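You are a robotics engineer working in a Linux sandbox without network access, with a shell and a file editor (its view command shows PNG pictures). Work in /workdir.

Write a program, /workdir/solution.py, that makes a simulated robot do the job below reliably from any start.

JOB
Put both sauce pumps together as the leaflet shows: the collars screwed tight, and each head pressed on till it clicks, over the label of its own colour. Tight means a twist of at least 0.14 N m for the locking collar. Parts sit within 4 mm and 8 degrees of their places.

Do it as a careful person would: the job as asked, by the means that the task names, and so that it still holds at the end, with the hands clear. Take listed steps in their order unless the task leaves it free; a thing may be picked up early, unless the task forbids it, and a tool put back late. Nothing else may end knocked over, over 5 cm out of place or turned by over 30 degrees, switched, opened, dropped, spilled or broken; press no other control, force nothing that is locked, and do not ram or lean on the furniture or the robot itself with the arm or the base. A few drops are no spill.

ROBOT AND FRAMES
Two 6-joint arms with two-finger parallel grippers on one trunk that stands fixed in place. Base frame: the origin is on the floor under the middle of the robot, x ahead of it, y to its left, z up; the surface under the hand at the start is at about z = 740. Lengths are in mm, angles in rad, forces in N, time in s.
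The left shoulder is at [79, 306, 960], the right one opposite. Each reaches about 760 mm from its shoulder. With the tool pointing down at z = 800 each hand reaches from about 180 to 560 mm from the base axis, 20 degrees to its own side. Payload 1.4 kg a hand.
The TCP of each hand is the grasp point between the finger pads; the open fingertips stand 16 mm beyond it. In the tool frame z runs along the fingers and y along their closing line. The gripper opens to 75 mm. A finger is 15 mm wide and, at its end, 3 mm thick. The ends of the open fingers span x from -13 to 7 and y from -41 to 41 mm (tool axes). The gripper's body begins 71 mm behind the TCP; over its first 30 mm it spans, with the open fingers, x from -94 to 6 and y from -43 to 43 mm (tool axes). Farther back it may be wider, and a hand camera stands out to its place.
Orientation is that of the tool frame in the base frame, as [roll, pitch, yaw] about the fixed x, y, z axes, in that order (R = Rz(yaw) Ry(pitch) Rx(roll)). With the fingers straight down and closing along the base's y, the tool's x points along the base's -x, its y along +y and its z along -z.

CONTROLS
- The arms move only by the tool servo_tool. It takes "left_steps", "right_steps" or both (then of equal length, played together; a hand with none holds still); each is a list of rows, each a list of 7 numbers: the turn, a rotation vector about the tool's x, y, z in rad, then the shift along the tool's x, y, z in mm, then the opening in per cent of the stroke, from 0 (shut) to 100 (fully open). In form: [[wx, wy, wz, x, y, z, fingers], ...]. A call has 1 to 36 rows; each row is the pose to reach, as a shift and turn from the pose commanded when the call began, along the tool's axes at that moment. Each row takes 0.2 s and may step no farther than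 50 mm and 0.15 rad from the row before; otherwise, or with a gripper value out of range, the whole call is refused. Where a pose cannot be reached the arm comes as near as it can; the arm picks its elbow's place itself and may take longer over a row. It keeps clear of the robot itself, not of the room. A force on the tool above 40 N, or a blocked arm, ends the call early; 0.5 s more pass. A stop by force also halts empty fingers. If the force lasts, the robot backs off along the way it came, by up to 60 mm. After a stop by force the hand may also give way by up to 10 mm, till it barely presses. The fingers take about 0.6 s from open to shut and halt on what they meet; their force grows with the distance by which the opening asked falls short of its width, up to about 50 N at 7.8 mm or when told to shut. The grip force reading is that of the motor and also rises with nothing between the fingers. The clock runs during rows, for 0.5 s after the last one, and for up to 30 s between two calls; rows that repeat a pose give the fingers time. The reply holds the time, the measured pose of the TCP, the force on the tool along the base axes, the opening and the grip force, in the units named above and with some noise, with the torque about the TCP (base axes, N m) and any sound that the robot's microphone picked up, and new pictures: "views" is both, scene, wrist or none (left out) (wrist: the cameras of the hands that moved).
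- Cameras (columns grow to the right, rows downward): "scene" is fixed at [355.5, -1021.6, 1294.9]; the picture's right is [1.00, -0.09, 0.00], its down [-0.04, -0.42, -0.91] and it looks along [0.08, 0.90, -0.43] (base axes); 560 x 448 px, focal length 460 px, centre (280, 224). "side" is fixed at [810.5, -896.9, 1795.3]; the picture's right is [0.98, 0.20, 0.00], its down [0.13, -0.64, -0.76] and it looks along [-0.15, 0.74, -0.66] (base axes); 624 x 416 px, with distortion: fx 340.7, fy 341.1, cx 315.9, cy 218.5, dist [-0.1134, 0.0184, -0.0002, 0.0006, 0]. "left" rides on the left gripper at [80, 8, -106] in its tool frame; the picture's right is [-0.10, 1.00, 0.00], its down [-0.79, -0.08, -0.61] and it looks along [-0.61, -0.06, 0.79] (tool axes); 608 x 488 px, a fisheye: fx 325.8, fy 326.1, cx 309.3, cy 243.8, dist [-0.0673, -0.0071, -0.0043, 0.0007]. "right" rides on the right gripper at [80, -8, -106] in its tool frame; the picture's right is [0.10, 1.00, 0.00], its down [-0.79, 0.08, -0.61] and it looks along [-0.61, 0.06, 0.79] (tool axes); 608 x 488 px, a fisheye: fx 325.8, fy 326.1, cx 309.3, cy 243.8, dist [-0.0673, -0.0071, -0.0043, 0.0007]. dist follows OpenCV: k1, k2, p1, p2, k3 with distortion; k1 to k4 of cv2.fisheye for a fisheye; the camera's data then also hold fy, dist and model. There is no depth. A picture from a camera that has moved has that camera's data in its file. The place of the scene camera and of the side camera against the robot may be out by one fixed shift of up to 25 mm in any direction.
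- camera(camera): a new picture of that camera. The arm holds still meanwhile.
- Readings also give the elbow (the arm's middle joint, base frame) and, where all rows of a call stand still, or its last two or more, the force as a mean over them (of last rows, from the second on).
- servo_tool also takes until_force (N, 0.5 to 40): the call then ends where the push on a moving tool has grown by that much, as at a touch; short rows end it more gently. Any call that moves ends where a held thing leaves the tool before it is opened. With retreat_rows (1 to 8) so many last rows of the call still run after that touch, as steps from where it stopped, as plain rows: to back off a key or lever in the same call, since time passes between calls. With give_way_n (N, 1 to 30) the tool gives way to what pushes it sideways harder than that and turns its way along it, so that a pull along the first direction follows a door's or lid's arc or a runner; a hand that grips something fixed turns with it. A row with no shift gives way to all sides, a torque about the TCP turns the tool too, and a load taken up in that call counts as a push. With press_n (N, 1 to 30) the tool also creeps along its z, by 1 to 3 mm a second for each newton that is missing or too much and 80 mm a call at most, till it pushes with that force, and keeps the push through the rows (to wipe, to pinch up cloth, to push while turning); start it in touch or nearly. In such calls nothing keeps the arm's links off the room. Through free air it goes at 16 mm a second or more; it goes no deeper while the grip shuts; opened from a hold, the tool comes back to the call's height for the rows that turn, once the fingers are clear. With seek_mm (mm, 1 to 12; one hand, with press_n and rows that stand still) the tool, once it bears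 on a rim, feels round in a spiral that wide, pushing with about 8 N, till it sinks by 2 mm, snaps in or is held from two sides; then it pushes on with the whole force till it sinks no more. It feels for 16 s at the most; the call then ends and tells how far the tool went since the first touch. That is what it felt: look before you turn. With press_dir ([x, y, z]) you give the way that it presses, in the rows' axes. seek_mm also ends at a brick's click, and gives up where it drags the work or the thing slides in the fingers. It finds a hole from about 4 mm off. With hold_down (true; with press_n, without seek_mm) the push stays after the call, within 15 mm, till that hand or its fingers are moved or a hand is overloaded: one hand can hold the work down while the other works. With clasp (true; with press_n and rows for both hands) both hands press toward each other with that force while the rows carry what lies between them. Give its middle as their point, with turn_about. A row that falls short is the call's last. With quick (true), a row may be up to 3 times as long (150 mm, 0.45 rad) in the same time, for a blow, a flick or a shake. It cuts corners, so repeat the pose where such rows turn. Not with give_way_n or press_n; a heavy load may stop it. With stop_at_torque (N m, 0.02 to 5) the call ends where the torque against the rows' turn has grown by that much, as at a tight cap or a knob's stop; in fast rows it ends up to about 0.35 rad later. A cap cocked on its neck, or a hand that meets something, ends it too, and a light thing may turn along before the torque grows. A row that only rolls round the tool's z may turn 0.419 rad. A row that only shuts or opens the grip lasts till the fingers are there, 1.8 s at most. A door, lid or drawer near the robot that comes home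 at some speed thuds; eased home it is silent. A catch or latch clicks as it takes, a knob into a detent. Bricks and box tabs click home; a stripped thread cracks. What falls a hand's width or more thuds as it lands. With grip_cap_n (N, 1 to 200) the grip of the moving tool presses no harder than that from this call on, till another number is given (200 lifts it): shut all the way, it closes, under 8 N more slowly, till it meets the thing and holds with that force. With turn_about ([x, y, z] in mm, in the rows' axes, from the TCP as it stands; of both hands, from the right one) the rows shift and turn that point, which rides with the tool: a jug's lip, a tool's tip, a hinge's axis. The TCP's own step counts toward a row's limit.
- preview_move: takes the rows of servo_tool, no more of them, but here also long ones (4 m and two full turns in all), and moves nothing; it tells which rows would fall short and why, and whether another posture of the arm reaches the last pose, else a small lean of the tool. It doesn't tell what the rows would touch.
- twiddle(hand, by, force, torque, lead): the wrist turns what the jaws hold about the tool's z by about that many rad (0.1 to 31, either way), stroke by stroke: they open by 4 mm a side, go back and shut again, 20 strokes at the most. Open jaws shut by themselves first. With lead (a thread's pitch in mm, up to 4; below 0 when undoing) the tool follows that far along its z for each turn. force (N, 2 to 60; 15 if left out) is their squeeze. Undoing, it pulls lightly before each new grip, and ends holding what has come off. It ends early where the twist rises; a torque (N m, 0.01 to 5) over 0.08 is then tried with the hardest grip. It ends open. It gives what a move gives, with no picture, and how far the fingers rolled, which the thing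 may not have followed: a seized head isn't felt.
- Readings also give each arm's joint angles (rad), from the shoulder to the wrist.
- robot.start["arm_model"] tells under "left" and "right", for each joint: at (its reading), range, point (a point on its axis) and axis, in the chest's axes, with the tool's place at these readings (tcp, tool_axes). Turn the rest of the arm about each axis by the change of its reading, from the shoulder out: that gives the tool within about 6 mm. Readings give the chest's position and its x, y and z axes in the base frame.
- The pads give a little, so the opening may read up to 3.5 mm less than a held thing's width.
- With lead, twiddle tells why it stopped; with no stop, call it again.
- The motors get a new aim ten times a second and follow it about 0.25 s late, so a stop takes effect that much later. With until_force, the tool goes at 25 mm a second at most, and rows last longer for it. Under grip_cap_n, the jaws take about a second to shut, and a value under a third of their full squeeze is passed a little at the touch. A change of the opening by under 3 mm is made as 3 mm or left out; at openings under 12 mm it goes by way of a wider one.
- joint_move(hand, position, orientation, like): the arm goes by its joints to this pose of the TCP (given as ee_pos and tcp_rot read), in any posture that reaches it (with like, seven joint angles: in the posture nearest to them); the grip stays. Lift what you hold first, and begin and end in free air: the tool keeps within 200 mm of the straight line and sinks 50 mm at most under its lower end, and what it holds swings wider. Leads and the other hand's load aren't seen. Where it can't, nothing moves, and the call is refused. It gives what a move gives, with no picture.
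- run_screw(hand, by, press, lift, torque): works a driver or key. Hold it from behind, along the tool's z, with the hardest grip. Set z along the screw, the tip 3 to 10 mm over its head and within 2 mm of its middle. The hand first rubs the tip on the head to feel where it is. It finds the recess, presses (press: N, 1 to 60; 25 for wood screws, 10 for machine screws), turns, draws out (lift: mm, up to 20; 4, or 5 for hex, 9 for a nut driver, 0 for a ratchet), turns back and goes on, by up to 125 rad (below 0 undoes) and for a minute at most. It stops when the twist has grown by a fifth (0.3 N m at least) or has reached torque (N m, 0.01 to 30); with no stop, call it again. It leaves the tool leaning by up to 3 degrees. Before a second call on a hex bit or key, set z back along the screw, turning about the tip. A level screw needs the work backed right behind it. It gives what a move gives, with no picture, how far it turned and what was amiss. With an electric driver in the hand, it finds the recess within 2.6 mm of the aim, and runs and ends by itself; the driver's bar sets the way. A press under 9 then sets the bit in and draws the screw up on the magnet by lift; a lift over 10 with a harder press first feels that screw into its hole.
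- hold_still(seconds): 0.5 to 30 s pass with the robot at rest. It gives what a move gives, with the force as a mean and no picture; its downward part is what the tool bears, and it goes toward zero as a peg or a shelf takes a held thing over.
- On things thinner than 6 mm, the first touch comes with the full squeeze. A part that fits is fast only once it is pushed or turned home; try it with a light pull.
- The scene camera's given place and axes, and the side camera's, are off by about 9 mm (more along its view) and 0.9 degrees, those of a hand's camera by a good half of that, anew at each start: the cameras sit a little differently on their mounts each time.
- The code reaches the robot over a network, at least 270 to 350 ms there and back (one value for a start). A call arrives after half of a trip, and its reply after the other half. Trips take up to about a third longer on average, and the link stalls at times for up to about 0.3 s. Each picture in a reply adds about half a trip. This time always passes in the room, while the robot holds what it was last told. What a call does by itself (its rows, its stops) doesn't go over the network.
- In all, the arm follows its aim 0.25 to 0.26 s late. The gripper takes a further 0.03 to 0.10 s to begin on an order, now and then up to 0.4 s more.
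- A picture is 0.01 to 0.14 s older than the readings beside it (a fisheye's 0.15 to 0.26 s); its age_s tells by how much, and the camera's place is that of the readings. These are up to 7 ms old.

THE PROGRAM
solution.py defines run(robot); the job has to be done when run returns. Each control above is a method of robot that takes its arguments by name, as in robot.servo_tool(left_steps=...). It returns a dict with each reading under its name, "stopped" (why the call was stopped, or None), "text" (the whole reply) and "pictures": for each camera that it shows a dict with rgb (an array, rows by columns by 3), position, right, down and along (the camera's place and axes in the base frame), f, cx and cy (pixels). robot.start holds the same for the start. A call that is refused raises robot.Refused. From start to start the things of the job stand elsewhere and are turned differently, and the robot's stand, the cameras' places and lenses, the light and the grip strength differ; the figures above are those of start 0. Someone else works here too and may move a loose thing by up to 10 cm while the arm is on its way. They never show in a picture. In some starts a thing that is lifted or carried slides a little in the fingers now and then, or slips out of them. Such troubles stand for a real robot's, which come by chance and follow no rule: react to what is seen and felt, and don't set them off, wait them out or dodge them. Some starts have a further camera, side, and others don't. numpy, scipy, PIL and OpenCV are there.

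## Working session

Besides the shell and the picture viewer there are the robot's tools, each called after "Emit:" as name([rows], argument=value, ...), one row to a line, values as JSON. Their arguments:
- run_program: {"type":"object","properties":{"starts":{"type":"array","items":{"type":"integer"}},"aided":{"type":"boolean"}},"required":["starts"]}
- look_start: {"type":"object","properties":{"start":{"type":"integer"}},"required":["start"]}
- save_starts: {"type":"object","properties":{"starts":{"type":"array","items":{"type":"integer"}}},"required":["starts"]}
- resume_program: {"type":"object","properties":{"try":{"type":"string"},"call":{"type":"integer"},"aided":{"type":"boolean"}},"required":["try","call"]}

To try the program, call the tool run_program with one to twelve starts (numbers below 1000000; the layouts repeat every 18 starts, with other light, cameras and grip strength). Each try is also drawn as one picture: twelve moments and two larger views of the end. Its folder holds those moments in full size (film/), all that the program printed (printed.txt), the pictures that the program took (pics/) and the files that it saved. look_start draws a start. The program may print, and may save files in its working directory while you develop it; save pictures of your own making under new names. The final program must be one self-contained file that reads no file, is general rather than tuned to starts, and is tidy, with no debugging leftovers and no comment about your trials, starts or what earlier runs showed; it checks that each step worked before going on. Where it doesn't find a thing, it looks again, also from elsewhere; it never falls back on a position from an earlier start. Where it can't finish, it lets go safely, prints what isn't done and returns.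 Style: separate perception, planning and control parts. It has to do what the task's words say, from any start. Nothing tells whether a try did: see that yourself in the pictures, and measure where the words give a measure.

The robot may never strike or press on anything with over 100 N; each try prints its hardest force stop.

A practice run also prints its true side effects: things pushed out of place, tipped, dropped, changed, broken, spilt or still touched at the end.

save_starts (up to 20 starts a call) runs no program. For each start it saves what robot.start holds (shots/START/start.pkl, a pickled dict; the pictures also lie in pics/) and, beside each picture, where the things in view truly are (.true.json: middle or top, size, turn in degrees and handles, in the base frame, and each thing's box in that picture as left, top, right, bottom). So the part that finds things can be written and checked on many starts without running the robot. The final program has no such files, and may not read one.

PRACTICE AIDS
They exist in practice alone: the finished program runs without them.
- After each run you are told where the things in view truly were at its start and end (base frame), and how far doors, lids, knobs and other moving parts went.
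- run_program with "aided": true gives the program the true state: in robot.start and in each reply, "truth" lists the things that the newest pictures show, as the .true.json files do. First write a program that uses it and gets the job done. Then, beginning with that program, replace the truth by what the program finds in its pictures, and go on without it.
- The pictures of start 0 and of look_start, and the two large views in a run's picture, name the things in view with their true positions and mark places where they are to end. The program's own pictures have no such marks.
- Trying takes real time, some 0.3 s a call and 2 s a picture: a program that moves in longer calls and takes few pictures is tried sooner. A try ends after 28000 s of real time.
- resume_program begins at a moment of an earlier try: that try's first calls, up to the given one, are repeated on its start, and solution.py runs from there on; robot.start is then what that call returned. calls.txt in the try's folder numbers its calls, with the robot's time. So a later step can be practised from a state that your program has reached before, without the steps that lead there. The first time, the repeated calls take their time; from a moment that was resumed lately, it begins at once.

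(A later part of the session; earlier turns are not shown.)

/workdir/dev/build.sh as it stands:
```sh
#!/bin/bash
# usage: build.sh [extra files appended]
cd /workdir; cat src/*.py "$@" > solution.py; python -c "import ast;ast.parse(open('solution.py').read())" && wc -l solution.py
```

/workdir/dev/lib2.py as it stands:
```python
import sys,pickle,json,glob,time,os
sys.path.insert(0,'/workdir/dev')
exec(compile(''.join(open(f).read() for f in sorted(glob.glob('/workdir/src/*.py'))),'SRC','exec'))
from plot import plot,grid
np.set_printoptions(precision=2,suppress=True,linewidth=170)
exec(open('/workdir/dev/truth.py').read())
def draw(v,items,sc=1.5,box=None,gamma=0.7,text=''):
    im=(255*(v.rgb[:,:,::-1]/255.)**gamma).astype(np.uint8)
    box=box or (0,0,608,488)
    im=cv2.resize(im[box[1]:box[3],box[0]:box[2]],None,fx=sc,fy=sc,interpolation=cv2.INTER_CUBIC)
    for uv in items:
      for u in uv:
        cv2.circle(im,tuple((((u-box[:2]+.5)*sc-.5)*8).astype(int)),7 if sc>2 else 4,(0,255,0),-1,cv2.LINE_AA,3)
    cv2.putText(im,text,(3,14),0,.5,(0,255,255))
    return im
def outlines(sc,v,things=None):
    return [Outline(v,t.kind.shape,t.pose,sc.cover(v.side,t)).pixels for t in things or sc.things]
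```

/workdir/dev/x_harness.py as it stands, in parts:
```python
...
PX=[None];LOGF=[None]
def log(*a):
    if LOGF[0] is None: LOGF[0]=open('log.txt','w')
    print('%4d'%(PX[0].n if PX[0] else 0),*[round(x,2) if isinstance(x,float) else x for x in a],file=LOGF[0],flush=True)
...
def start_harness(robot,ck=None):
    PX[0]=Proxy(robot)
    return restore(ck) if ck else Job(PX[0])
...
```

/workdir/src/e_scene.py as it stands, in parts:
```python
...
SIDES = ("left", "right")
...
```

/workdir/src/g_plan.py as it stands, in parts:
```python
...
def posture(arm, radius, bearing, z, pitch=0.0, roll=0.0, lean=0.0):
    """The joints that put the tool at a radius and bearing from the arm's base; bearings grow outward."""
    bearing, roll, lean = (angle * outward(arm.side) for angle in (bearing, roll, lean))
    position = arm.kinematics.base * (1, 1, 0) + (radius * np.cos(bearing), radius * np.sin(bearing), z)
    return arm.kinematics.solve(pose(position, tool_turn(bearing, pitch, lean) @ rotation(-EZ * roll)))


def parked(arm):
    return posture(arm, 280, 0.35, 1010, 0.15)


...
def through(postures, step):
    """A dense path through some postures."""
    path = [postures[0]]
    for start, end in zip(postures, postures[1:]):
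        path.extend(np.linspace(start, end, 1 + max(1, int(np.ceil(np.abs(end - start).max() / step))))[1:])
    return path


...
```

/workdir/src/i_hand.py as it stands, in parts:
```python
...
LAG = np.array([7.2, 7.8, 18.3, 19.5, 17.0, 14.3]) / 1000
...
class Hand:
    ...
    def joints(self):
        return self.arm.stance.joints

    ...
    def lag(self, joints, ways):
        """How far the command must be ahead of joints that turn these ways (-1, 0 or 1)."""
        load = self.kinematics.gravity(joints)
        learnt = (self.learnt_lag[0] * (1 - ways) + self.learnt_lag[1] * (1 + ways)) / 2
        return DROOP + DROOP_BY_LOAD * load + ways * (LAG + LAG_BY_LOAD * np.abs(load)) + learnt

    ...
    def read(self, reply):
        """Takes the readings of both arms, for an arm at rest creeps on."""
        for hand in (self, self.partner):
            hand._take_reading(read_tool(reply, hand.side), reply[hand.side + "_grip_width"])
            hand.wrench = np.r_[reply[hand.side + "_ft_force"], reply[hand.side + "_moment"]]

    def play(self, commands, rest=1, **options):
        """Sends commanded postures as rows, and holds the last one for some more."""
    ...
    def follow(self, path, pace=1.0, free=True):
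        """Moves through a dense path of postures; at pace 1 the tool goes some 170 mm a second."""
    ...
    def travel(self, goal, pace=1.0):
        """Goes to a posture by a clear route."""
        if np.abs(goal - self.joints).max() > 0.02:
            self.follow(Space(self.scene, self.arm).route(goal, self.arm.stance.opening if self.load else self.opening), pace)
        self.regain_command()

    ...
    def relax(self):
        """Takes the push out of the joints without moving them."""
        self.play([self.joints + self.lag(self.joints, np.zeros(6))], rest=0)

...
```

```bash
cd /workdir; grep -v '  look' runs/016_start0/log.txt | cut -c1-170
```

```text
  95 PICK lid left at [350. 399. 744.] pitch -0 cost 0.7 h 7
 108  gripped 57.5 24.6 place [-0.4 -0.  22.4] F [0.9 0.3 3. ] M [-0.17 -0.01  0.  ]
 114  measured off [-1.4  0.3 12. ] rot [ 0.3  0.2 -0.3] sd [0.35 0.34 0.38] supp z 746.5 tilt 0.2
 115  lowered 8.0 off [-0.1  1.2  9.7] rot [0.  0.1 0.4] F [-0.6  0.1 -0.4] M [ 0.05  0.02 -0.04]
 116  aimed off [ 0.5 -0.6  3.4] rot [-0.   0.3  0.1] at mouth [-0.    0.23]
 118  measured off [-0.2 -2.8  3.8] rot [ 0.   0.3 -0. ] sd [0.23 0.26 0.31] supp z 746.3 tilt 0.3
 121  aimed off [ 0.6 -1.5  5.5] rot [-0.5 -0.  -0.1] at mouth [-0.18 -0.22]
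 122  dipped 13.46 off [-0.4 -0.6 -0.3] rot [0.4 0.2 0.1] at mouth [-0.41 -0.69] F [-0.7  2.3  3.6] M [-0.18  0.01 -0.02]
 124    SHIFTED jar
 124  measured off [0.8 0.2 0.1] rot [0.1 0.6 0.8] sd [0.59 0.86 2.53] supp z 746.4 tilt 0.6
 125  dipped -4.9 off [2.1 2.4 0.1] rot [0.  0.5 1. ] at mouth [2.07 2.41] F [ 1.4 -2.4  0.2] M [ 0.03  0.03 -0.04]
 126  aimed off [ 0.3 -1.4  5.8] rot [-1.4  0.9 -0. ] at mouth [-0.45 -0.05]
 128    SHIFTED jar
 128  measured off [-1.2 -5.4  6.6] rot [-1.5  1.  -0.2] sd [0.4  0.47 1.32] supp z 745.9 tilt 0.7
 138  aimed off [ 1.8 -2.4  3.9] rot [-0.9 -0.   0. ] at mouth [ 1.25 -1.47]
 139  dipped 11.9 off [ 2.7 -1.2 -0. ] rot [-0.2 -0.1 -0.4] at mouth [ 2.7  -1.24] F [-1.3  2.4  2.8] M [0.03 0.   0.02]
 141    SHIFTED jar
 141  measured off [ 3.7 -2.2 -4.4] rot [ 0.3 -0.1 -0.1] sd [0.43 0.49 1.55] supp z 747.7 tilt 0.7
 142  pressed (np.float64(1.6132672460136064), 8) off [ 3.1 -1.1 -4.9] rot [ 0.4 -0.2 -0.1] F [-0.1  0.  12.5] M [-0.09  0.01  0.02]
 144    SHIFTED jar
 144  measured off [ 3.5 -2.6 -5.7] rot [ 0.1 -0.3 -0.1] sd [0.6  0.5  2.11] supp z 748.3 tilt 0.5
 149    SHIFTED jar
 149    SHIFTED lid
 149  measured off [ 3.3 -1.4 -4.5] rot [-1.6 -6.6 -1.8] sd [1.22 0.73 2.75] supp z 747.6 tilt 0.6
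 150 CHECKPOINT lidyellow t 276.5
 150 PICK lid right at [ 328. -358.  744.] pitch -0 cost 0.6 h 7
 160  gripped 57.3 23.8 place [-2.3  0.  23.1] F [ 0.2 -1.2  4. ] M [ 0.06 -0.12  0.04]
 167  measured off [-3.9 -1.1  8.2] rot [-1.3  0.8 -0.3] sd [0.53 0.88 0.58] supp z 746.7 tilt 0.3
 168  lowered 8.0 off [-0.6 -1.3  6.5] rot [-0.5  0.4 -0.1] F [ 2.5  2.4 -0.1] M [-0.01  0.01 -0.03]
 170  aimed off [1.5 0.9 3.1] rot [-0.1  0.3  0.2] at mouth [0.88 0.42]
 172  measured off [-0.1  3.2  3.1] rot [0.  0.2 0.3] sd [0.24 0.29 0.35] supp z 746.6 tilt 0.5
 182  aimed off [-0.9 -0.7  3.9] rot [0.1 0.  0.1] at mouth [-1.63 -1.35]
 183  dipped 11.86 off [ 2.7  2.1 -1.4] rot [-0.2 -0.2  0.1] at mouth [3.02 2.3 ] F [-2.8 -3.   0.3] M [ 0.08 -0.01 -0.04]
 185  measured off [ 2.3  3.4 -1.2] rot [ 0.5 -0.4 -0.2] sd [0.28 0.32 0.45] supp z 746.7 tilt 0.7
 186  dipped -6.24 off [4.5 2.6 4.4] rot [ 1.  -1.  -0.3] at mouth [3.66 1.94] F [ 1.3  1.1 -0.6] M [ 0.06  0.07 -0.03]
 187  aimed off [2.1 1.3 6.3] rot [ 1.  -0.7 -0.2] at mouth [0.96 0.28]
 189  measured off [-0.6  2.8  5.6] rot [ 1.1 -0.6  0.1] sd [0.25 0.26 0.34] supp z 746.5 tilt 0.7
 199  aimed off [-0.2 -0.8  3. ] rot [ 0.3 -0.3 -0. ] at mouth [-0.78 -1.27]
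 200  dipped 10.98 off [-1.5 -2.8 -1.7] rot [-0.3  0.3  0. ] at mouth [-1.17 -2.54] F [-1.8 -1.9  4.9] M [ 0.16  0.04 -0.04]
 202  measured off [-2.6 -0.8 -0.6] rot [-0.3  0.4  0.5] sd [0.54 0.92 0.62] supp z 746.5 tilt 1.2
 203  dipped -5.61 off [-0.2 -1.7  5.6] rot [ 0.1 -0.2  0.5] at mouth [-1.22 -2.62] F [ 2.2  2.5 -1.1] M [ 0.04 -0.02  0.02]
 204  aimed off [0.3 0.2 4.9] rot [ 0.5 -0.5 -0.2] at mouth [-0.66 -0.55]
 206    SHIFTED jar
 206  measured off [-0.3  0.4  1.8] rot [ 0.9 -0.3 -3.4] sd [0.42 0.54 1.64] supp z 748.9 tilt 0.3
 216  aimed off [1.6 0.3 4.4] rot [ 1.7 -0.5 -0.5] at mouth [ 0.79 -0.41]
 217  dipped 12.43 off [ 1.7 -0.5 -3.6] rot [ 1.   0.2 -0.3] at mouth [2.44 0.11] F [-3.8 -2.3  1. ] M [ 0.15 -0.04 -0.07]
 219  measured off [ 0.6  0.4 -1.7] rot [1.3 0.2 0.1] sd [0.3  0.57 0.62] supp z 747.4 tilt 0.6
 220  dipped -6.72 off [3.2 0.7 5. ] rot [ 1.8 -0.5  0.3] at mouth [ 2.32 -0.07] F [ 2.6  2.2 -1.2] M [-0.03  0.04 -0.01]
 223  aimed off [1.1 1.3 5.8] rot [ 2.  -0.   0.4] at mouth [-0.    0.36]
 224    SHIFTED jar
 225    SHIFTED jar
 225  measured off [0.1 2.9 7. ] rot [ 2.  -0.2  2.9] sd [0.36 0.54 1.56] supp z 745.8 tilt 1.4
 228  aimed off [0.9 1.2 5.2] rot [ 1.4 -0.2  0.1] at mouth [-0.11  0.35]
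 229  dipped 13.19 off [-2.6 -1.4 -1.1] rot [0.8 0.7 0.3] at mouth [-2.38 -1.18] F [-1.3 -0.2  4.2] M [-0.06  0.08 -0.09]
 230    SHIFTED jar
 231  measured off [-4.5  2.6 -0.2] rot [ 0.7  0.9 -0.1] sd [0.85 2.   1.19] supp z 745.7 tilt 1.8
 232  dipped -5.16 off [-2.4  0.3  3.7] rot [ 0.8  0.6 -0.2] at mouth [-3.06 -0.31] F [ 2.3  2.4 -0.7] M [-0.06 -0.04 -0.03]
 233  aimed off [1.4 1.9 6.6] rot [ 1.2 -0.3 -0.1] at mouth [0.16 0.81]
 235    SHIFTED jar
 235  measured off [1.1 1.5 6. ] rot [ 0.9 -0.4  0.7] sd [0.35 0.53 1.56] supp z 745.8 tilt 1.3
 240  aimed off [1.2 1.1 5.6] rot [ 0.6 -0.5  0.2] at mouth [0.16 0.17]
 241  dipped 13.6 off [ 3.   0.6 -0.1] rot [ 0.2 -0.1  0.2] at mouth [2.99 0.6 ] F [-3.  -2.   1.9] M [ 0.12 -0.07  0.  ]
 243    SHIFTED jar
 243  measured off [ 2.9  0.1 -3.7] rot [ 0.2 -0.1 -2.2] sd [0.49 0.57 1.78] supp z 749.5 tilt 0.9
 244  pressed (np.float64(2.3310665671843935), 8) off [ 3.7 -0.8 -3.9] rot [ 0.3 -0.2 -2.2] F [1.3 2.2 9.5] M [-0.17 -0.11 -0.01]
 246    SHIFTED jar
 246  measured off [ 2.7  0.4 -1.2] rot [ 0.2 -0.2 -1.4] sd [0.8  0.89 2.61] supp z 747.0 tilt 1.4
 250    SHIFTED lid
 251    SHIFTED lid
 251  measured off [ 2.8  0.7 -0.5] rot [-0.3 -0.9 -1.4] sd [0.35 0.69 1.03] supp z 746.8 tilt 1.2
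 252 CHECKPOINT lidred t 421.4
 252 PICK barrel left at [503. 293. 744.] pitch 20 cost 1.1 h 95
 262  gripped 25.5 30.3 place [ 35.    0.  106.2] F [0.4 0.2 5.5] M [0.   0.11 0.05]
 267    SHIFTED barrel
 268  measured off [-2.3  1.2 12.5] rot [-0.6 -1.2  1.8] sd [0.23 0.26 0.27] supp z 848.2 tilt 6.5
 269  lowered 8.0 off [-2.3  0.4  5.5] rot [ 0.3  0.  -0. ] F [-1.9  2.1 -3.4] M [ 0.01 -0.07  0.01]
 272  aimed off [ 1.3 -1.6  4.8] rot [ 0.5 -0.2 -1.3] at mouth [ 0.61 -0.61]
 273    SHIFTED barrel
 274  measured off [ 0.4 -2.1  5.7] rot [ 0.4 -0.1 -1.3] sd [0.2  0.24 0.31] supp z 848.2 tilt 6.5
 284  aimed off [-1.5  2.3  1.2] rot [ 1.2  0.6 -1.2] at mouth [-1.67  2.53]
 285  dipped 9.16 off [-0.5  1.2 -2. ] rot [ 1.8  0.9 -1.5] at mouth [-0.17  0.79] F [-2.2  2.3 -1.4] M [0.03 0.01 0.02]
 287  measured off [-0.8  0.4 -1.7] rot [ 1.7  1.  -1.4] sd [0.22 0.26 0.37] supp z 848.3 tilt 6.3
 288  dipped -6.66 off [ 0.1  0.2 -0.6] rot [ 1.3  0.7 -1.3] at mouth [0.22 0.08] F [ 0.2 -0.4 -2.6] M [ 0.05 -0.02  0.02]
 289  aimed off [ 0.2 -1.4  4.9] rot [ 0.7  0.3 -1.3] at mouth [-0.5  -0.41]
 290    SHIFTED lid
 291  measured off [-0.8  0.2 -1.4] rot [ 0.7  0.4 -1.4] sd [0.2  0.23 0.33] supp z 855.2 tilt 7.3
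 298  aimed off [ 0.7 -1.   4.4] rot [ 0.1 -0.2 -1.4] at mouth [ 0.12 -0.2 ]
 299  dipped 12.43 off [-1.3  0.7 -6.4] rot [ 1.3  0.9 -1.5] at mouth [-0.4  -0.69] F [-2.6  1.8 -1.1] M [ 0.05 -0.03  0.04]
 301    SHIFTED lid
 301  measured off [ 1.1 -0.5 -2.1] rot [ 1.3  0.9 -2.3] sd [0.49 0.43 1.02] supp z 851.4 tilt 8.4
 302  dipped -7.14 off [ 1.3 -0.4 -1.9] rot [ 1.2  0.8 -2.1] at mouth [ 1.58 -0.84] F [ 0.8 -0.3 -4. ] M [ 0.01 -0.03  0.  ]
 304  aimed off [ 0.5 -0.2  3.2] rot [0.2 0.4 0.5] at mouth [0.04 0.49]
 305    SHIFTED lid
 306  measured off [-0.6  0.  -1.7] rot [ 0.3  0.7 -1.9] sd [0.22 0.23 0.34] supp z 856.6 tilt 7.2
 308  aimed off [ 0.7 -1.2  5.6] rot [-0.7 -0.2 -0.6] at mouth [ 0.03 -0.12]
 309  dipped 13.59 off [-1.4  2.9 -9. ] rot [ 1.3  1.1 -0.5] at mouth [-0.07  0.9 ] F [-0.8 -0.1 -0.7] M [-0.03  0.01 -0.04]
 310    SHIFTED lid
 311  measured off [-0.6  0.3 -1.9] rot [ 1.3  1.1 -0.8] sd [0.22 0.25 0.36] supp z 849.5 tilt 4.5
 312  dipped -6.85 off [0.2 0.1 1.4] rot [ 0.8  0.7 -0.7] at mouth [-0.02  0.41] F [ 1.8 -1.9 -1.8] M [-0.06  0.01  0.  ]
 313  aimed off [-0.  -0.5  3.5] rot [ 0.5  0.5 -0.6] at mouth [-0.52  0.24]
 314    SHIFTED lid
 315  measured off [ 0.  -0.2  7.4] rot [0.5 0.7 0.4] sd [0.2  0.2  0.27] supp z 846.0 tilt 1.1
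 322  aimed off [ 0.5 -1.1  4.9] rot [ 0.9  1.  -1.3] at mouth [-0.19 -0.1 ]
 323  dipped 12.89 off [-0.9  0.8 -5.5] rot [ 2.1  1.9 -1.3] at mouth [-0.02 -0.43] F [-1.1  1.8 -1.9] M [0.03 0.01 0.03]
 325  measured off [-0.2  0.1 -5.4] rot [ 2.1  1.9 -1.6] sd [0.23 0.26 0.37] supp z 846.2 tilt 0.9
 326  lowered -67 off [  0.3  -0.2 -65.4] rot [0.1 0.2 0.1] F [ 1.7 -2.3 -1.3] M [ 0.05  0.09 -0.04]
 328  measured off [  0.3   0.8 -64.9] rot [ 0.4 -0.  -0.5] sd [0.4  0.41 0.34] supp z 846.1 tilt 1.0
 328  lined -68 off [  0.3   0.8 -64.9] rot [ 0.4 -0.  -0.5] F [ 1.7 -2.3 -1.3] M [ 0.05  0.09 -0.04]
 329  pressed (np.float64(15.085350998109561), 5) off [  0.7   1.6 -81. ] rot [ 0.6  0.1 -0.5] F [-0.7  0.   7.4] M [-0.09  0.   -0.04]
 331  measured off [  1.    0.5 -79.3] rot [ 0.4 -0.1 -0.6] sd [0.49 0.47 0.39] supp z 845.2 tilt 0.2
 335    SHIFTED barrel
 336  measured off [  0.3  -0.4 -79.7] rot [-0.   0.2 -0.7] sd [0.54 0.54 0.42] supp z 845.3 tilt 0.8
 337 CHECKPOINT barrelyellow t 540.7
 337 PICK barrel right at [ 289. -502.  740.] pitch 20 cost 1.1 h 95
 348  gripped 24.8 30.8 place [ 32.1  -0.  105.4] F [1.  0.6 2.8] M [ 0.02  0.09 -0.05]
 354  measured off [-6.2 -2.2  7.1] rot [-1.2  1.6 -1.5] sd [0.25 0.22 0.29] supp z 849.2 tilt 2.3
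 355  lowered 8.0 off [-3.1 -2.   4.2] rot [-0.3  0.6 -0.2] F [ 2.6  2.  -0.1] M [-0.02  0.01 -0.03]
 357  aimed off [1.7 0.8 3.5] rot [-0.3  0.4  0.2] at mouth [1.06 0.29]
 359  measured off [0.6 1.8 7.5] rot [-0.   0.1  0.3] sd [0.19 0.19 0.3 ] supp z 849.0 tilt 2.3
 369  aimed off [0.2 0.3 4. ] rot [0.  0.6 0.1] at mouth [-0.44 -0.27]
 370  dipped 12.04 off [-4.6 -2.6 -6.2] rot [-0.8  1.8 -0.1] at mouth [-3.37 -1.63] F [-1.3 -1.4  0.5] M [-0.05 -0.02 -0.01]
 371    SHIFTED lid
 372  measured off [-0.5  0.5 -5.8] rot [-1.1  2.   1.2] sd [0.26 0.24 0.37] supp z 848.8 tilt 5.1
 373  lowered -67 off [  0.8   2.  -54. ] rot [ 1.  -0.4 -0.1] F [1.1 0.7 3.1] M [-0.05  0.08  0.01]
 375  measured off [  0.3   2.1 -52.6] rot [ 0.9 -0.4 -0.4] sd [0.39 0.34 0.34] supp z 848.6 tilt 6.5
 379  lined -68 off [  0.2   0.1 -66.8] rot [-0.1  0.4 -0.1] F [-1.4  0.7  3.8] M [ 0.05  0.05 -0.03]
 380  pressed (np.float64(13.202552571432307), 5) off [  0.8   0.8 -79.1] rot [-0.1  0.3  0. ] F [-0.1  0.7  9.3] M [0.09 0.12 0.02]
 382  measured off [ -0.2  -0.  -77.8] rot [-0.3  0.3 -0.2] sd [0.5  0.44 0.37] supp z 848.3 tilt 6.3
 386    SHIFTED barrel
 387  measured off [ -0.3   0.1 -77.1] rot [-0.3  0.2 -0.4] sd [0.58 0.53 0.39] supp z 847.5 tilt 6.3
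 388 CHECKPOINT barrelred t 624.8
 388 PICK spring left at [452. 226. 742.] pitch 10 cost 0.8 h 44
 403  gripped 17.2 10.8 place [ 7.4  0.  60.7] F [-0.7  0.4  3.8] M [0.05 0.01 0.03]
 408    SHIFTED spring
 409  measured off [-3.4 -0.9 17.3] rot [ 2.  -0.1 -0.6] sd [0.37 0.39 0.48] supp z 779.4 tilt 0.4
 410  lowered 8.0 off [-1.7  1.   7.6] rot [ 0.4 -0.1 -0.1] F [ 1.7 -2.8  1. ] M [ 0.03 -0.01  0.05]
 413  aimed off [-0.1 -0.   3.7] rot [ 0.7 -0.  -0.7] at mouth [-0.43  0.51]
 415    SHIFTED spring
 415  measured off [ 1.2 -2.1  2.7] rot [-1.5 -1.2 -1.6] sd [0.76 0.93 1.57] supp z 779.3 tilt 0.5
 418  aimed off [ 0.4 -0.8  5.6] rot [-1.9 -1.4 -1.9] at mouth [-0.1   0.05]
 419  dipped 13.58 off [ -0.9   1.1 -10.8] rot [-0.4 -0.  -1.8] at mouth [ 0.44 -0.84] F [0.1 0.8 0.8] M [0.05 0.01 0.  ]
 421  measured off [ -1.1  -1.3 -10.2] rot [-0.9  0.1 -3.9] sd [0.42 0.49 0.57] supp z 779.3 tilt 0.7
 422  lowered -27 off [ -1.2  -0.8 -29.4] rot [ 0.1  0.4 -0.2] F [ 0.6 -0.3  0.9] M [ 0.    0.07 -0.01]
 424  measured off [ -0.9  -1.1 -28.8] rot [-0.3  0.6 -0.4] sd [0.55 0.58 0.57] supp z 779.3 tilt 0.7
 424  lined -28 off [ -0.9  -1.1 -28.8] rot [-0.3  0.6 -0.4] F [ 0.6 -0.3  0.9] M [ 0.    0.07 -0.01]
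 425  pressed (np.float64(11.207136893116058), 0) off [ -0.1  -1.6 -36.4] rot [-0.6  0.3 -0.4] F [ 1.2 -1.2  0.8] M [0.03 0.04 0.02]
 427  measured off [  0.9  -2.1 -34.4] rot [-0.4  1.7  0.4] sd [0.7  0.74 0.79] supp z 779.3 tilt 0.5
 432  measured off [   0.1   -0.1 -107. ] rot [ 0.   0.  -0.3] sd [0.98 1.   0.95] supp z 779.3 tilt 0.6
 433 CHECKPOINT springyellow t 700.1
 433 PICK spring right at [ 455. -250.  743.] pitch 10 cost 0.8 h 44
 444  gripped 17.0 13.2 place [ 7.   0.  58.8] F [-1.9 -0.2  4.2] M [ 0.05  0.01 -0.03]
 448    SHIFTED spring
 448  measured off [-2.   4.   9.1] rot [-4.2  6.5  0.6] sd [0.69 0.77 1.48] supp z 784.5 tilt 0.1
 449  lowered 8.0 off [-1.4  0.5  4.3] rot [-0.3  0.7 -0.1] F [3.4 2.8 0.2] M [-0.01  0.03  0.07]
 451  aimed off [-0.1  0.7  3.8] rot [-0.4  0.4  0.8] at mouth [-0.49  0.34]
 452  measured off [-0.4  2.2  4.1] rot [-0.7  0.3  0.9] sd [0.62 0.66 1.12] supp z 784.5 tilt 0.1
 454  aimed off [0.6 0.5 4.6] rot [-0.9 -0.1  1.9] at mouth [0.1  0.13]
 455  dipped 12.57 off [-0.7 -1.  -6.6] rot [-1.6  1.2  1.8] at mouth [ 0.13 -0.37] F [-0.9 -0.7  3. ] M [-0.01  0.04  0.08]
 456  measured off [-1.4 -0.1 -6.5] rot [-2.5  0.9  2. ] sd [0.73 0.78 1.19] supp z 784.6 tilt 0.2
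 457  lowered -27 off [ 3.6 -0.6 -7.5] rot [ 0.6 -2.1  0. ] F [ 1.2 -0.1  7.1] M [-0.1   0.05  0.01]
 458    SHIFTED barrel
 458  measured off [ 1.6  1.7 -7.4] rot [ 0.7 -1.3  2.8] sd [0.97 1.01 1.61] supp z 784.6 tilt 2.4
 464  lined -28 off [ 15.5  11.1 -17. ] rot [ 2.3 -3.   1.1] F [1.5 0.1 9.4] M [0.   0.05 0.07]
 465  pressed (np.float64(22.98049809617214), 0) off [ 25.1  20.  -29.4] rot [ 4.3 -5.3  1.1] F [0.9 1.5 6. ] M [0.01 0.05 0.06]
 466    SHIFTED barrel
 466  measured off [ 26.1  22.9 -27.6] rot [ 4.2 -5.9 -0.3] sd [0.99 1.   1.36] supp z 782.1 tilt 0.2
 470  measured off [  -0.1   -0.5 -106.7] rot [ 0.  0. -0.] sd [1.09 1.09 1.3 ] supp z 781.7 tilt 0.4
 470 CHECKPOINT springred t 763.0
 470 PICK piston left at [409. 307. 744.] pitch 10 cost 0.9 h 56
 484  gripped 10.8 24.7 place [11.1 -0.  72. ] F [ 2.2 -0.6  0.7] M [-0.05  0.04 -0.01]
 488  measured off [-2.3 -0.9 14.8] rot [0.5 0.6 0.4] sd [0.5  0.54 1.06] supp z 779.7 tilt 0.3
 489  lowered 8.0 off [ 0.  -0.7  7.5] rot [-0.1 -0.  -0.1] F [ 2.3 -2.6  1.4] M [0.04 0.   0.  ]
 489  aimed off [ 0.  -0.7  7.5] rot [-0.1 -0.  -0.1] at mouth [-0.64  0.35]
 490  measured off [-0.4 -2.1  7.4] rot [-0.   0.3 -0.3] sd [0.41 0.45 0.95] supp z 779.7 tilt 0.3
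 500  aimed off [-1.   1.1  2.6] rot [ 0.7  0.5 -1.6] at mouth [-1.21  1.54]
 501  dipped 10.58 off [-0.3  0.5 -6.2] rot [ 1.3  1.  -1.5] at mouth [ 0.41 -0.52] F [0.7 0.9 2.4] M [ 0.03 -0.02  0.05]
 502  measured off [ 0.3 -0.6 -5.9] rot [ 1.1  0.7 -1.3] sd [0.5  0.6  1.15] supp z 779.8 tilt 0.5
 503  lowered -34 off [  0.8  -0.6 -17. ] rot [-1.1 -1.  -0.4] F [ 1.4 -0.6  5.3] M [ 0.09  0.04 -0.04]
 504  measured off [  0.9  -0.7 -17.1] rot [-0.5 -0.8 -0.5] sd [0.5  0.58 1.16] supp z 780.3 tilt 0.6
 508  lined -35 off [  0.3   0.1 -31.4] rot [0.3 0.1 0.5] F [0.4 0.2 6.9] M [ 0.06  0.   -0.01]
 509  pressed (np.float64(15.556444654121606), 0) off [  0.6  -0.6 -39.7] rot [ 0.1 -0.1  0.4] F [ 2.  -1.2  6.4] M [0.04 0.04 0.03]
 510    SHIFTED piston
 510  measured off [  1.9  -0.1 -39.8] rot [ 1.  -0.6  0.9] sd [1.58 1.9  1.48] supp z 780.3 tilt 0.3
 514  measured off [  1.1  -0.2 -41. ] rot [0.4 0.1 0.8] sd [1.25 1.49 1.88] supp z 780.3 tilt 0.6
 514 CHECKPOINT pistonyellow t 832.7
 514 PICK piston right at [ 401. -321.  744.] pitch 10 cost 0.8 h 56
 523  gripped 11.0 23.4 place [ 8.7 -0.  69.9] F [-0.1  0.   3.5] M [0.01 0.06 0.01]
 527  measured off [-0.8 -1.2 12.9] rot [-0.4  0.6  0.1] sd [0.53 0.54 1.06] supp z 779.5 tilt 1.1
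 528  lowered 8.0 off [-0.6 -1.3  3.3] rot [-0.4  0.6  0. ] F [2.9 1.7 1.2] M [-0.05 -0.03  0.02]
 530  aimed off [0.8 1.2 5.7] rot [ 0.2  0.2 -0.9] at mouth [0.13 0.72]
 531  measured off [0.7 2.  5.9] rot [ 0.1  0.1 -0.8] sd [0.43 0.43 0.96] supp z 779.8 tilt 1.0
 536  aimed off [0.5 0.1 5. ] rot [-0.1  0.1  0.5] at mouth [-0.07 -0.4 ]
 537  dipped 12.96 off [2.5 2.1 0.3] rot [-0.   0.3  0.6] at mouth [2.47 2.08] F [-3.2 -3.   1.6] M [ 0.03 -0.03 -0.01]
 538  measured off [2.3 2.7 0.8] rot [-0.1  0.3  0.6] sd [0.52 0.54 1.16] supp z 779.9 tilt 1.4
 539  dipped -4.18 off [4.1 3.  4.5] rot [ 0.2 -0.1  0.8] at mouth [3.62 2.55] F [1.8 1.8 0.2] M [-0.06  0.01 -0.02]
 541  aimed off [1.  0.9 4.6] rot [-0.   0.2  0.7] at mouth [0.49 0.46]
 542  measured off [0.6 1.5 4.1] rot [-0.1  0.2  0.8] sd [0.44 0.46 1.05] supp z 780.3 tilt 1.2
 550  aimed off [0.8 0.1 4.4] rot [-0.1  0.1  1.8] at mouth [ 0.24 -0.29]
 551  dipped 12.38 off [-0.1  0.3 -5.5] rot [-0.6  0.9  1.8] at mouth [0.65 0.89] F [ 1.  -0.2  2.7] M [ 0.02  0.01 -0.03]
 552    SHIFTED piston
 552  measured off [-0.2  1.6 -6.3] rot [-0.6  1.1  2.2] sd [0.69 0.73 1.55] supp z 780.9 tilt 1.2
 553  lowered -34 off [  1.1   0.3 -26.1] rot [ 0.4 -0.6  0.2] F [2.5 2.  2.6] M [-0.02  0.05  0.01]
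 554  measured off [  1.1   2.7 -25.9] rot [ 0.6 -0.7 -0.7] sd [0.72 0.71 1.31] supp z 781.8 tilt 0.2
 559  lined -35 off [  1.    0.7 -35.5] rot [ 0.  -0.1  1. ] F [0.  0.5 2.3] M [ 0.08 -0.03 -0.07]
 560  pressed (np.float64(11.476217455635492), 0) off [  1.2   1.  -45.5] rot [ 0.1 -0.1  1. ] F [1.5 2.3 2.8] M [ 0.04  0.04 -0.01]
 561  measured off [  1.    2.8 -45.4] rot [ 0.  -0.   0.9] sd [0.83 0.84 1.23] supp z 782.1 tilt 0.5
 565    SHIFTED piston
 565  measured off [  3.   -0.7 -45.3] rot [-1.8 -1.8  0.6] sd [1.48 1.64 2.43] supp z 782.3 tilt 0.3
 565 CHECKPOINT pistonred t 910.7
```

View /workdir/runs/016_start0/film.png

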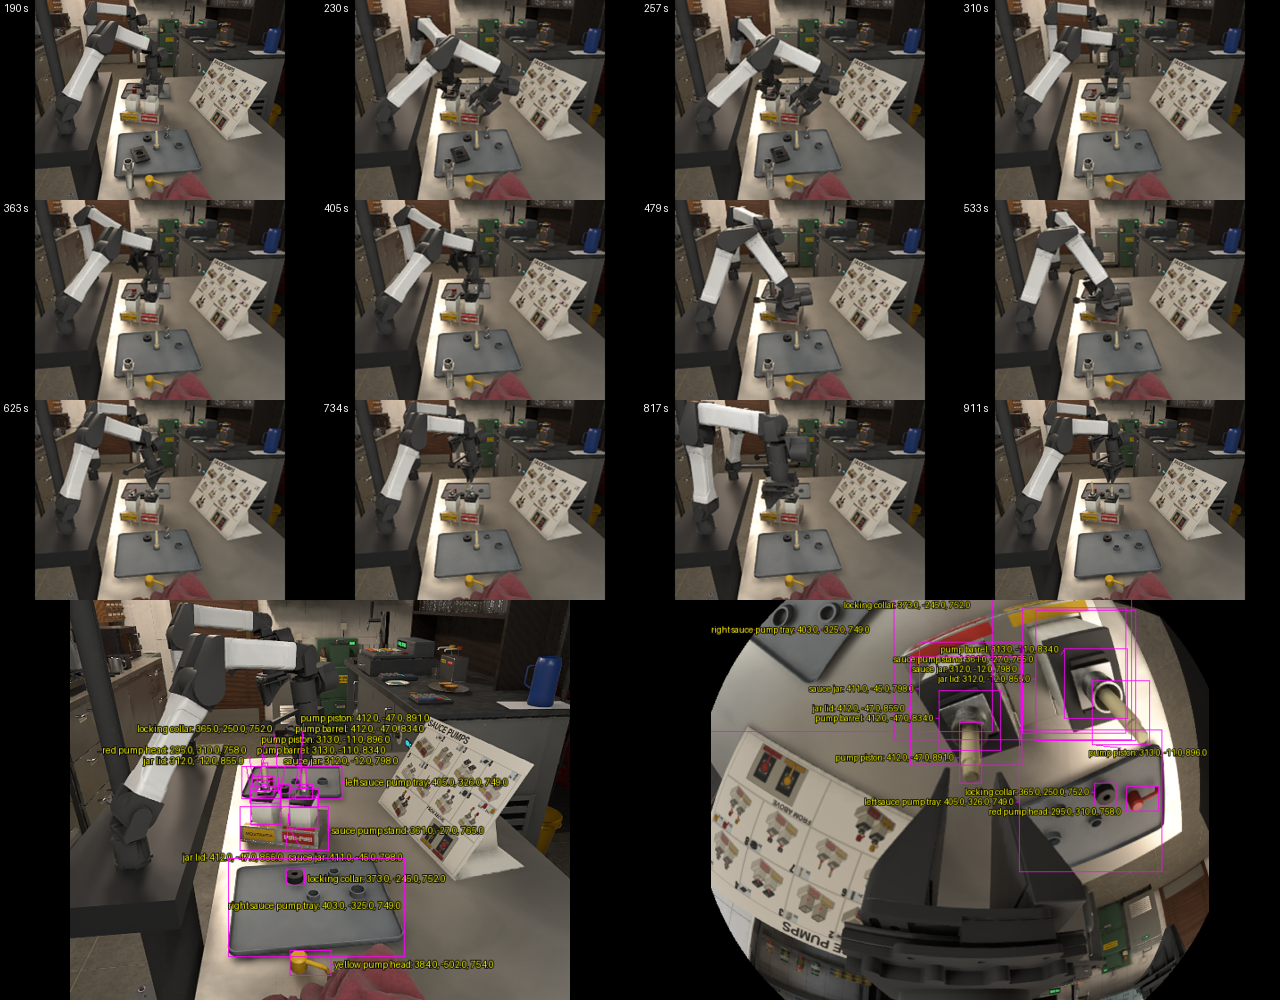

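```bash
cd /workdir; export OMP_NUM_THREADS=1 OPENBLAS_NUM_THREADS=1; grep '  look' runs/016_start0/log.txt | sed -n 1,22p | cut -c1-170; python dev/vw.py 016 113,114,117,118,123,124,127,128 150 1.6 1 4
```

```text
  98   look l *lid:0.80/136
 100   look l *lid:0.81/200
 104   look l *lid:0.84/209
 110   look l *lid:0.83/188
 113   look r *jar:0.75/83 *lid:0.48/84
 114   look l *jar:0.52/31 *lid:0.63/186
 117   look r *jar:0.79/72 *lid:0.48/80
 118   look l *jar:0.56/40 *lid:0.60/187
 123   look r *jar:0.83/60 *lid:0.59/64
 124   look l *jar:0.86/18 *lid:0.62/187
 127   look r *jar:0.72/75 *lid:0.54/80
 128   look l *jar:0.59/42 *lid:0.60/187
 140   look r *jar:0.78/53 *lid:0.47/71
 141   look l *jar:0.94/24 *lid:0.62/187
 143   look r *jar:0.68/39 *lid:0.52/64
 144   look l *jar:0.91/18 *lid:0.64/169
 148   look r *jar:0.72/49 *lid:0.61/74
 149   look l *jar:0.90/8 *lid:0.78/185
 153   look r *lid:0.68/135
 155   look r *lid:0.71/198
 157   look r *lid:0.71/208
 162   look r *lid:0.71/183
```

View /workdir/v/a.jpg

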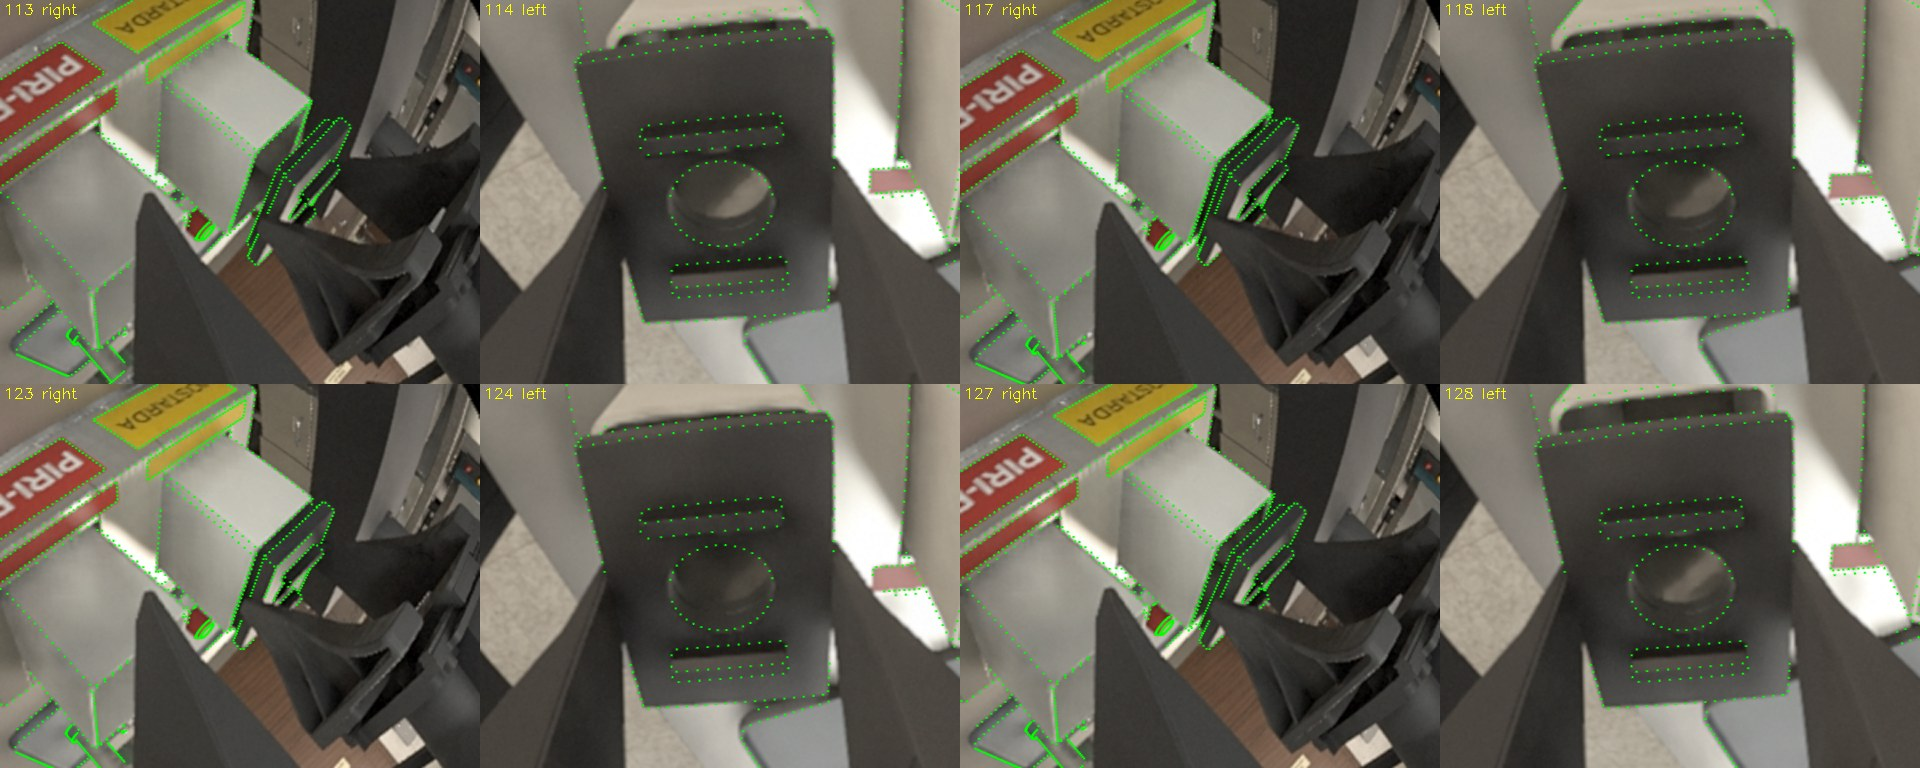

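```bash
cd /workdir; cat > dev/x_creep.py <<'E'
def run(robot):
    job=start_harness(robot);R=PX[0];rec=[]
    rng=np.random.default_rng(0)
    def note(tag,h,r): rec.append((tag,h.side,r['time'],h.command.copy(),h.joints.copy(),h.wrench.copy(),h.lag(h.joints,np.zeros(6))))
    def watch(tag,h,ts):
        for t in ts:
            r=R.hold_still(seconds=t);h.read(r);note(tag,h,r)
    try:
        for h in job.hands.values(): h.travel(parked(h.arm))
        for side in SIDES:
            h=job.hands[side];q0=posture(h.arm,400,-0.5,930,0.1)
            h.travel(q0)
            for k in range(4):
                w=rng.choice([-1,1],6) if k%2==0 else -w
                h.follow(through([h.joints,q0-w*.06,q0],.02),.4);note('arrive%d'%k,h,R.last)
                if k>=2: h.relax();note('relax',h,R.last)
                watch('hold',h,(.5,1,2,4,8,16))
            # staircase on all joints at once
            base=h.command.copy()
            for k in list(range(1,15))+list(range(13,-15,-1)):
                h.play([base+k*LAG*.15],rest=0);note('stair',h,R.last)
            h.travel(parked(h.arm))
    except Exception:
        log(traceback.format_exc())
    pickle.dump(rec,open('rec.pkl','wb'))
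E
dev/build.sh dev/x_harness.py dev/x_creep.py
```

```text
2120 solution.py
```

Emit:
run_program(starts=[0])

```text
start 0: the program ran to its end; ended at 429 s after 150 calls; force stops 0; side effects: none; picture: runs/017_start0/film.png
truly, at the start (base frame, mm): sauce pump stand middle [361.0, -27.0, 765.0], turned -18.0 degrees; sauce jar middle [498.0, 384.0, 796.0], turned -98.0 degrees; jar lid middle [350.0, 403.0, 754.0], turned -98.0 degrees; pump barrel middle [502.0, 300.0, 799.0], turned -98.0 degrees; pump spring middle [453.0, 233.0, 774.0], turned -98.0 degrees; pump piston middle [408.0, 313.0, 788.0], turned -98.0 degrees; sauce jar middle [506.0, -378.0, 796.0], turned 88.0 degrees; jar lid middle [336.0, -351.0, 754.0], turned 16.0 degrees; pump barrel middle [299.0, -495.0, 795.0], turned 175.0 degrees; pump spring middle [463.0, -240.0, 774.0], turned -90.0 degrees; pump piston middle [408.0, -313.0, 788.0], turned -90.0 degrees; locking collar middle [364.0, 250.0, 752.0], turned -8.0 degrees; yellow pump head middle [384.0, -502.0, 754.0], turned 60.0 degrees; locking collar middle [373.0, -245.0, 752.0], turned 0.0 degrees; red pump head middle [295.0, 310.0, 758.0], turned -98.0 degrees; left sauce pump tray middle [405.0, 326.0, 749.0], turned -98.0 degrees
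truly, at the end (base frame, mm): sauce pump stand middle [361.0, -27.0, 765.0], turned -18.0 degrees; sauce jar middle [498.0, 384.0, 796.0], turned -98.0 degrees; jar lid middle [350.0, 403.0, 754.0], turned -98.0 degrees; pump barrel middle [502.0, 300.0, 799.0], turned -98.0 degrees; pump spring middle [453.0, 233.0, 774.0], turned -98.0 degrees; pump piston middle [408.0, 313.0, 788.0], turned -98.0 degrees; sauce jar middle [506.0, -378.0, 796.0], turned 88.0 degrees; jar lid middle [336.0, -351.0, 754.0], turned 16.0 degrees; pump barrel middle [299.0, -495.0, 795.0], turned 175.0 degrees; pump spring middle [463.0, -240.0, 774.0], turned -90.0 degrees; pump piston middle [408.0, -313.0, 788.0], turned -90.0 degrees; locking collar middle [364.0, 250.0, 752.0], turned -8.0 degrees; yellow pump head middle [384.0, -502.0, 754.0], turned 60.0 degrees; locking collar middle [373.0, -245.0, 752.0], turned 0.0 degrees; red pump head middle [295.0, 310.0, 758.0], turned -98.0 degrees; right sauce pump tray middle [403.0, -325.0, 749.0], turned -90.0 degrees
```

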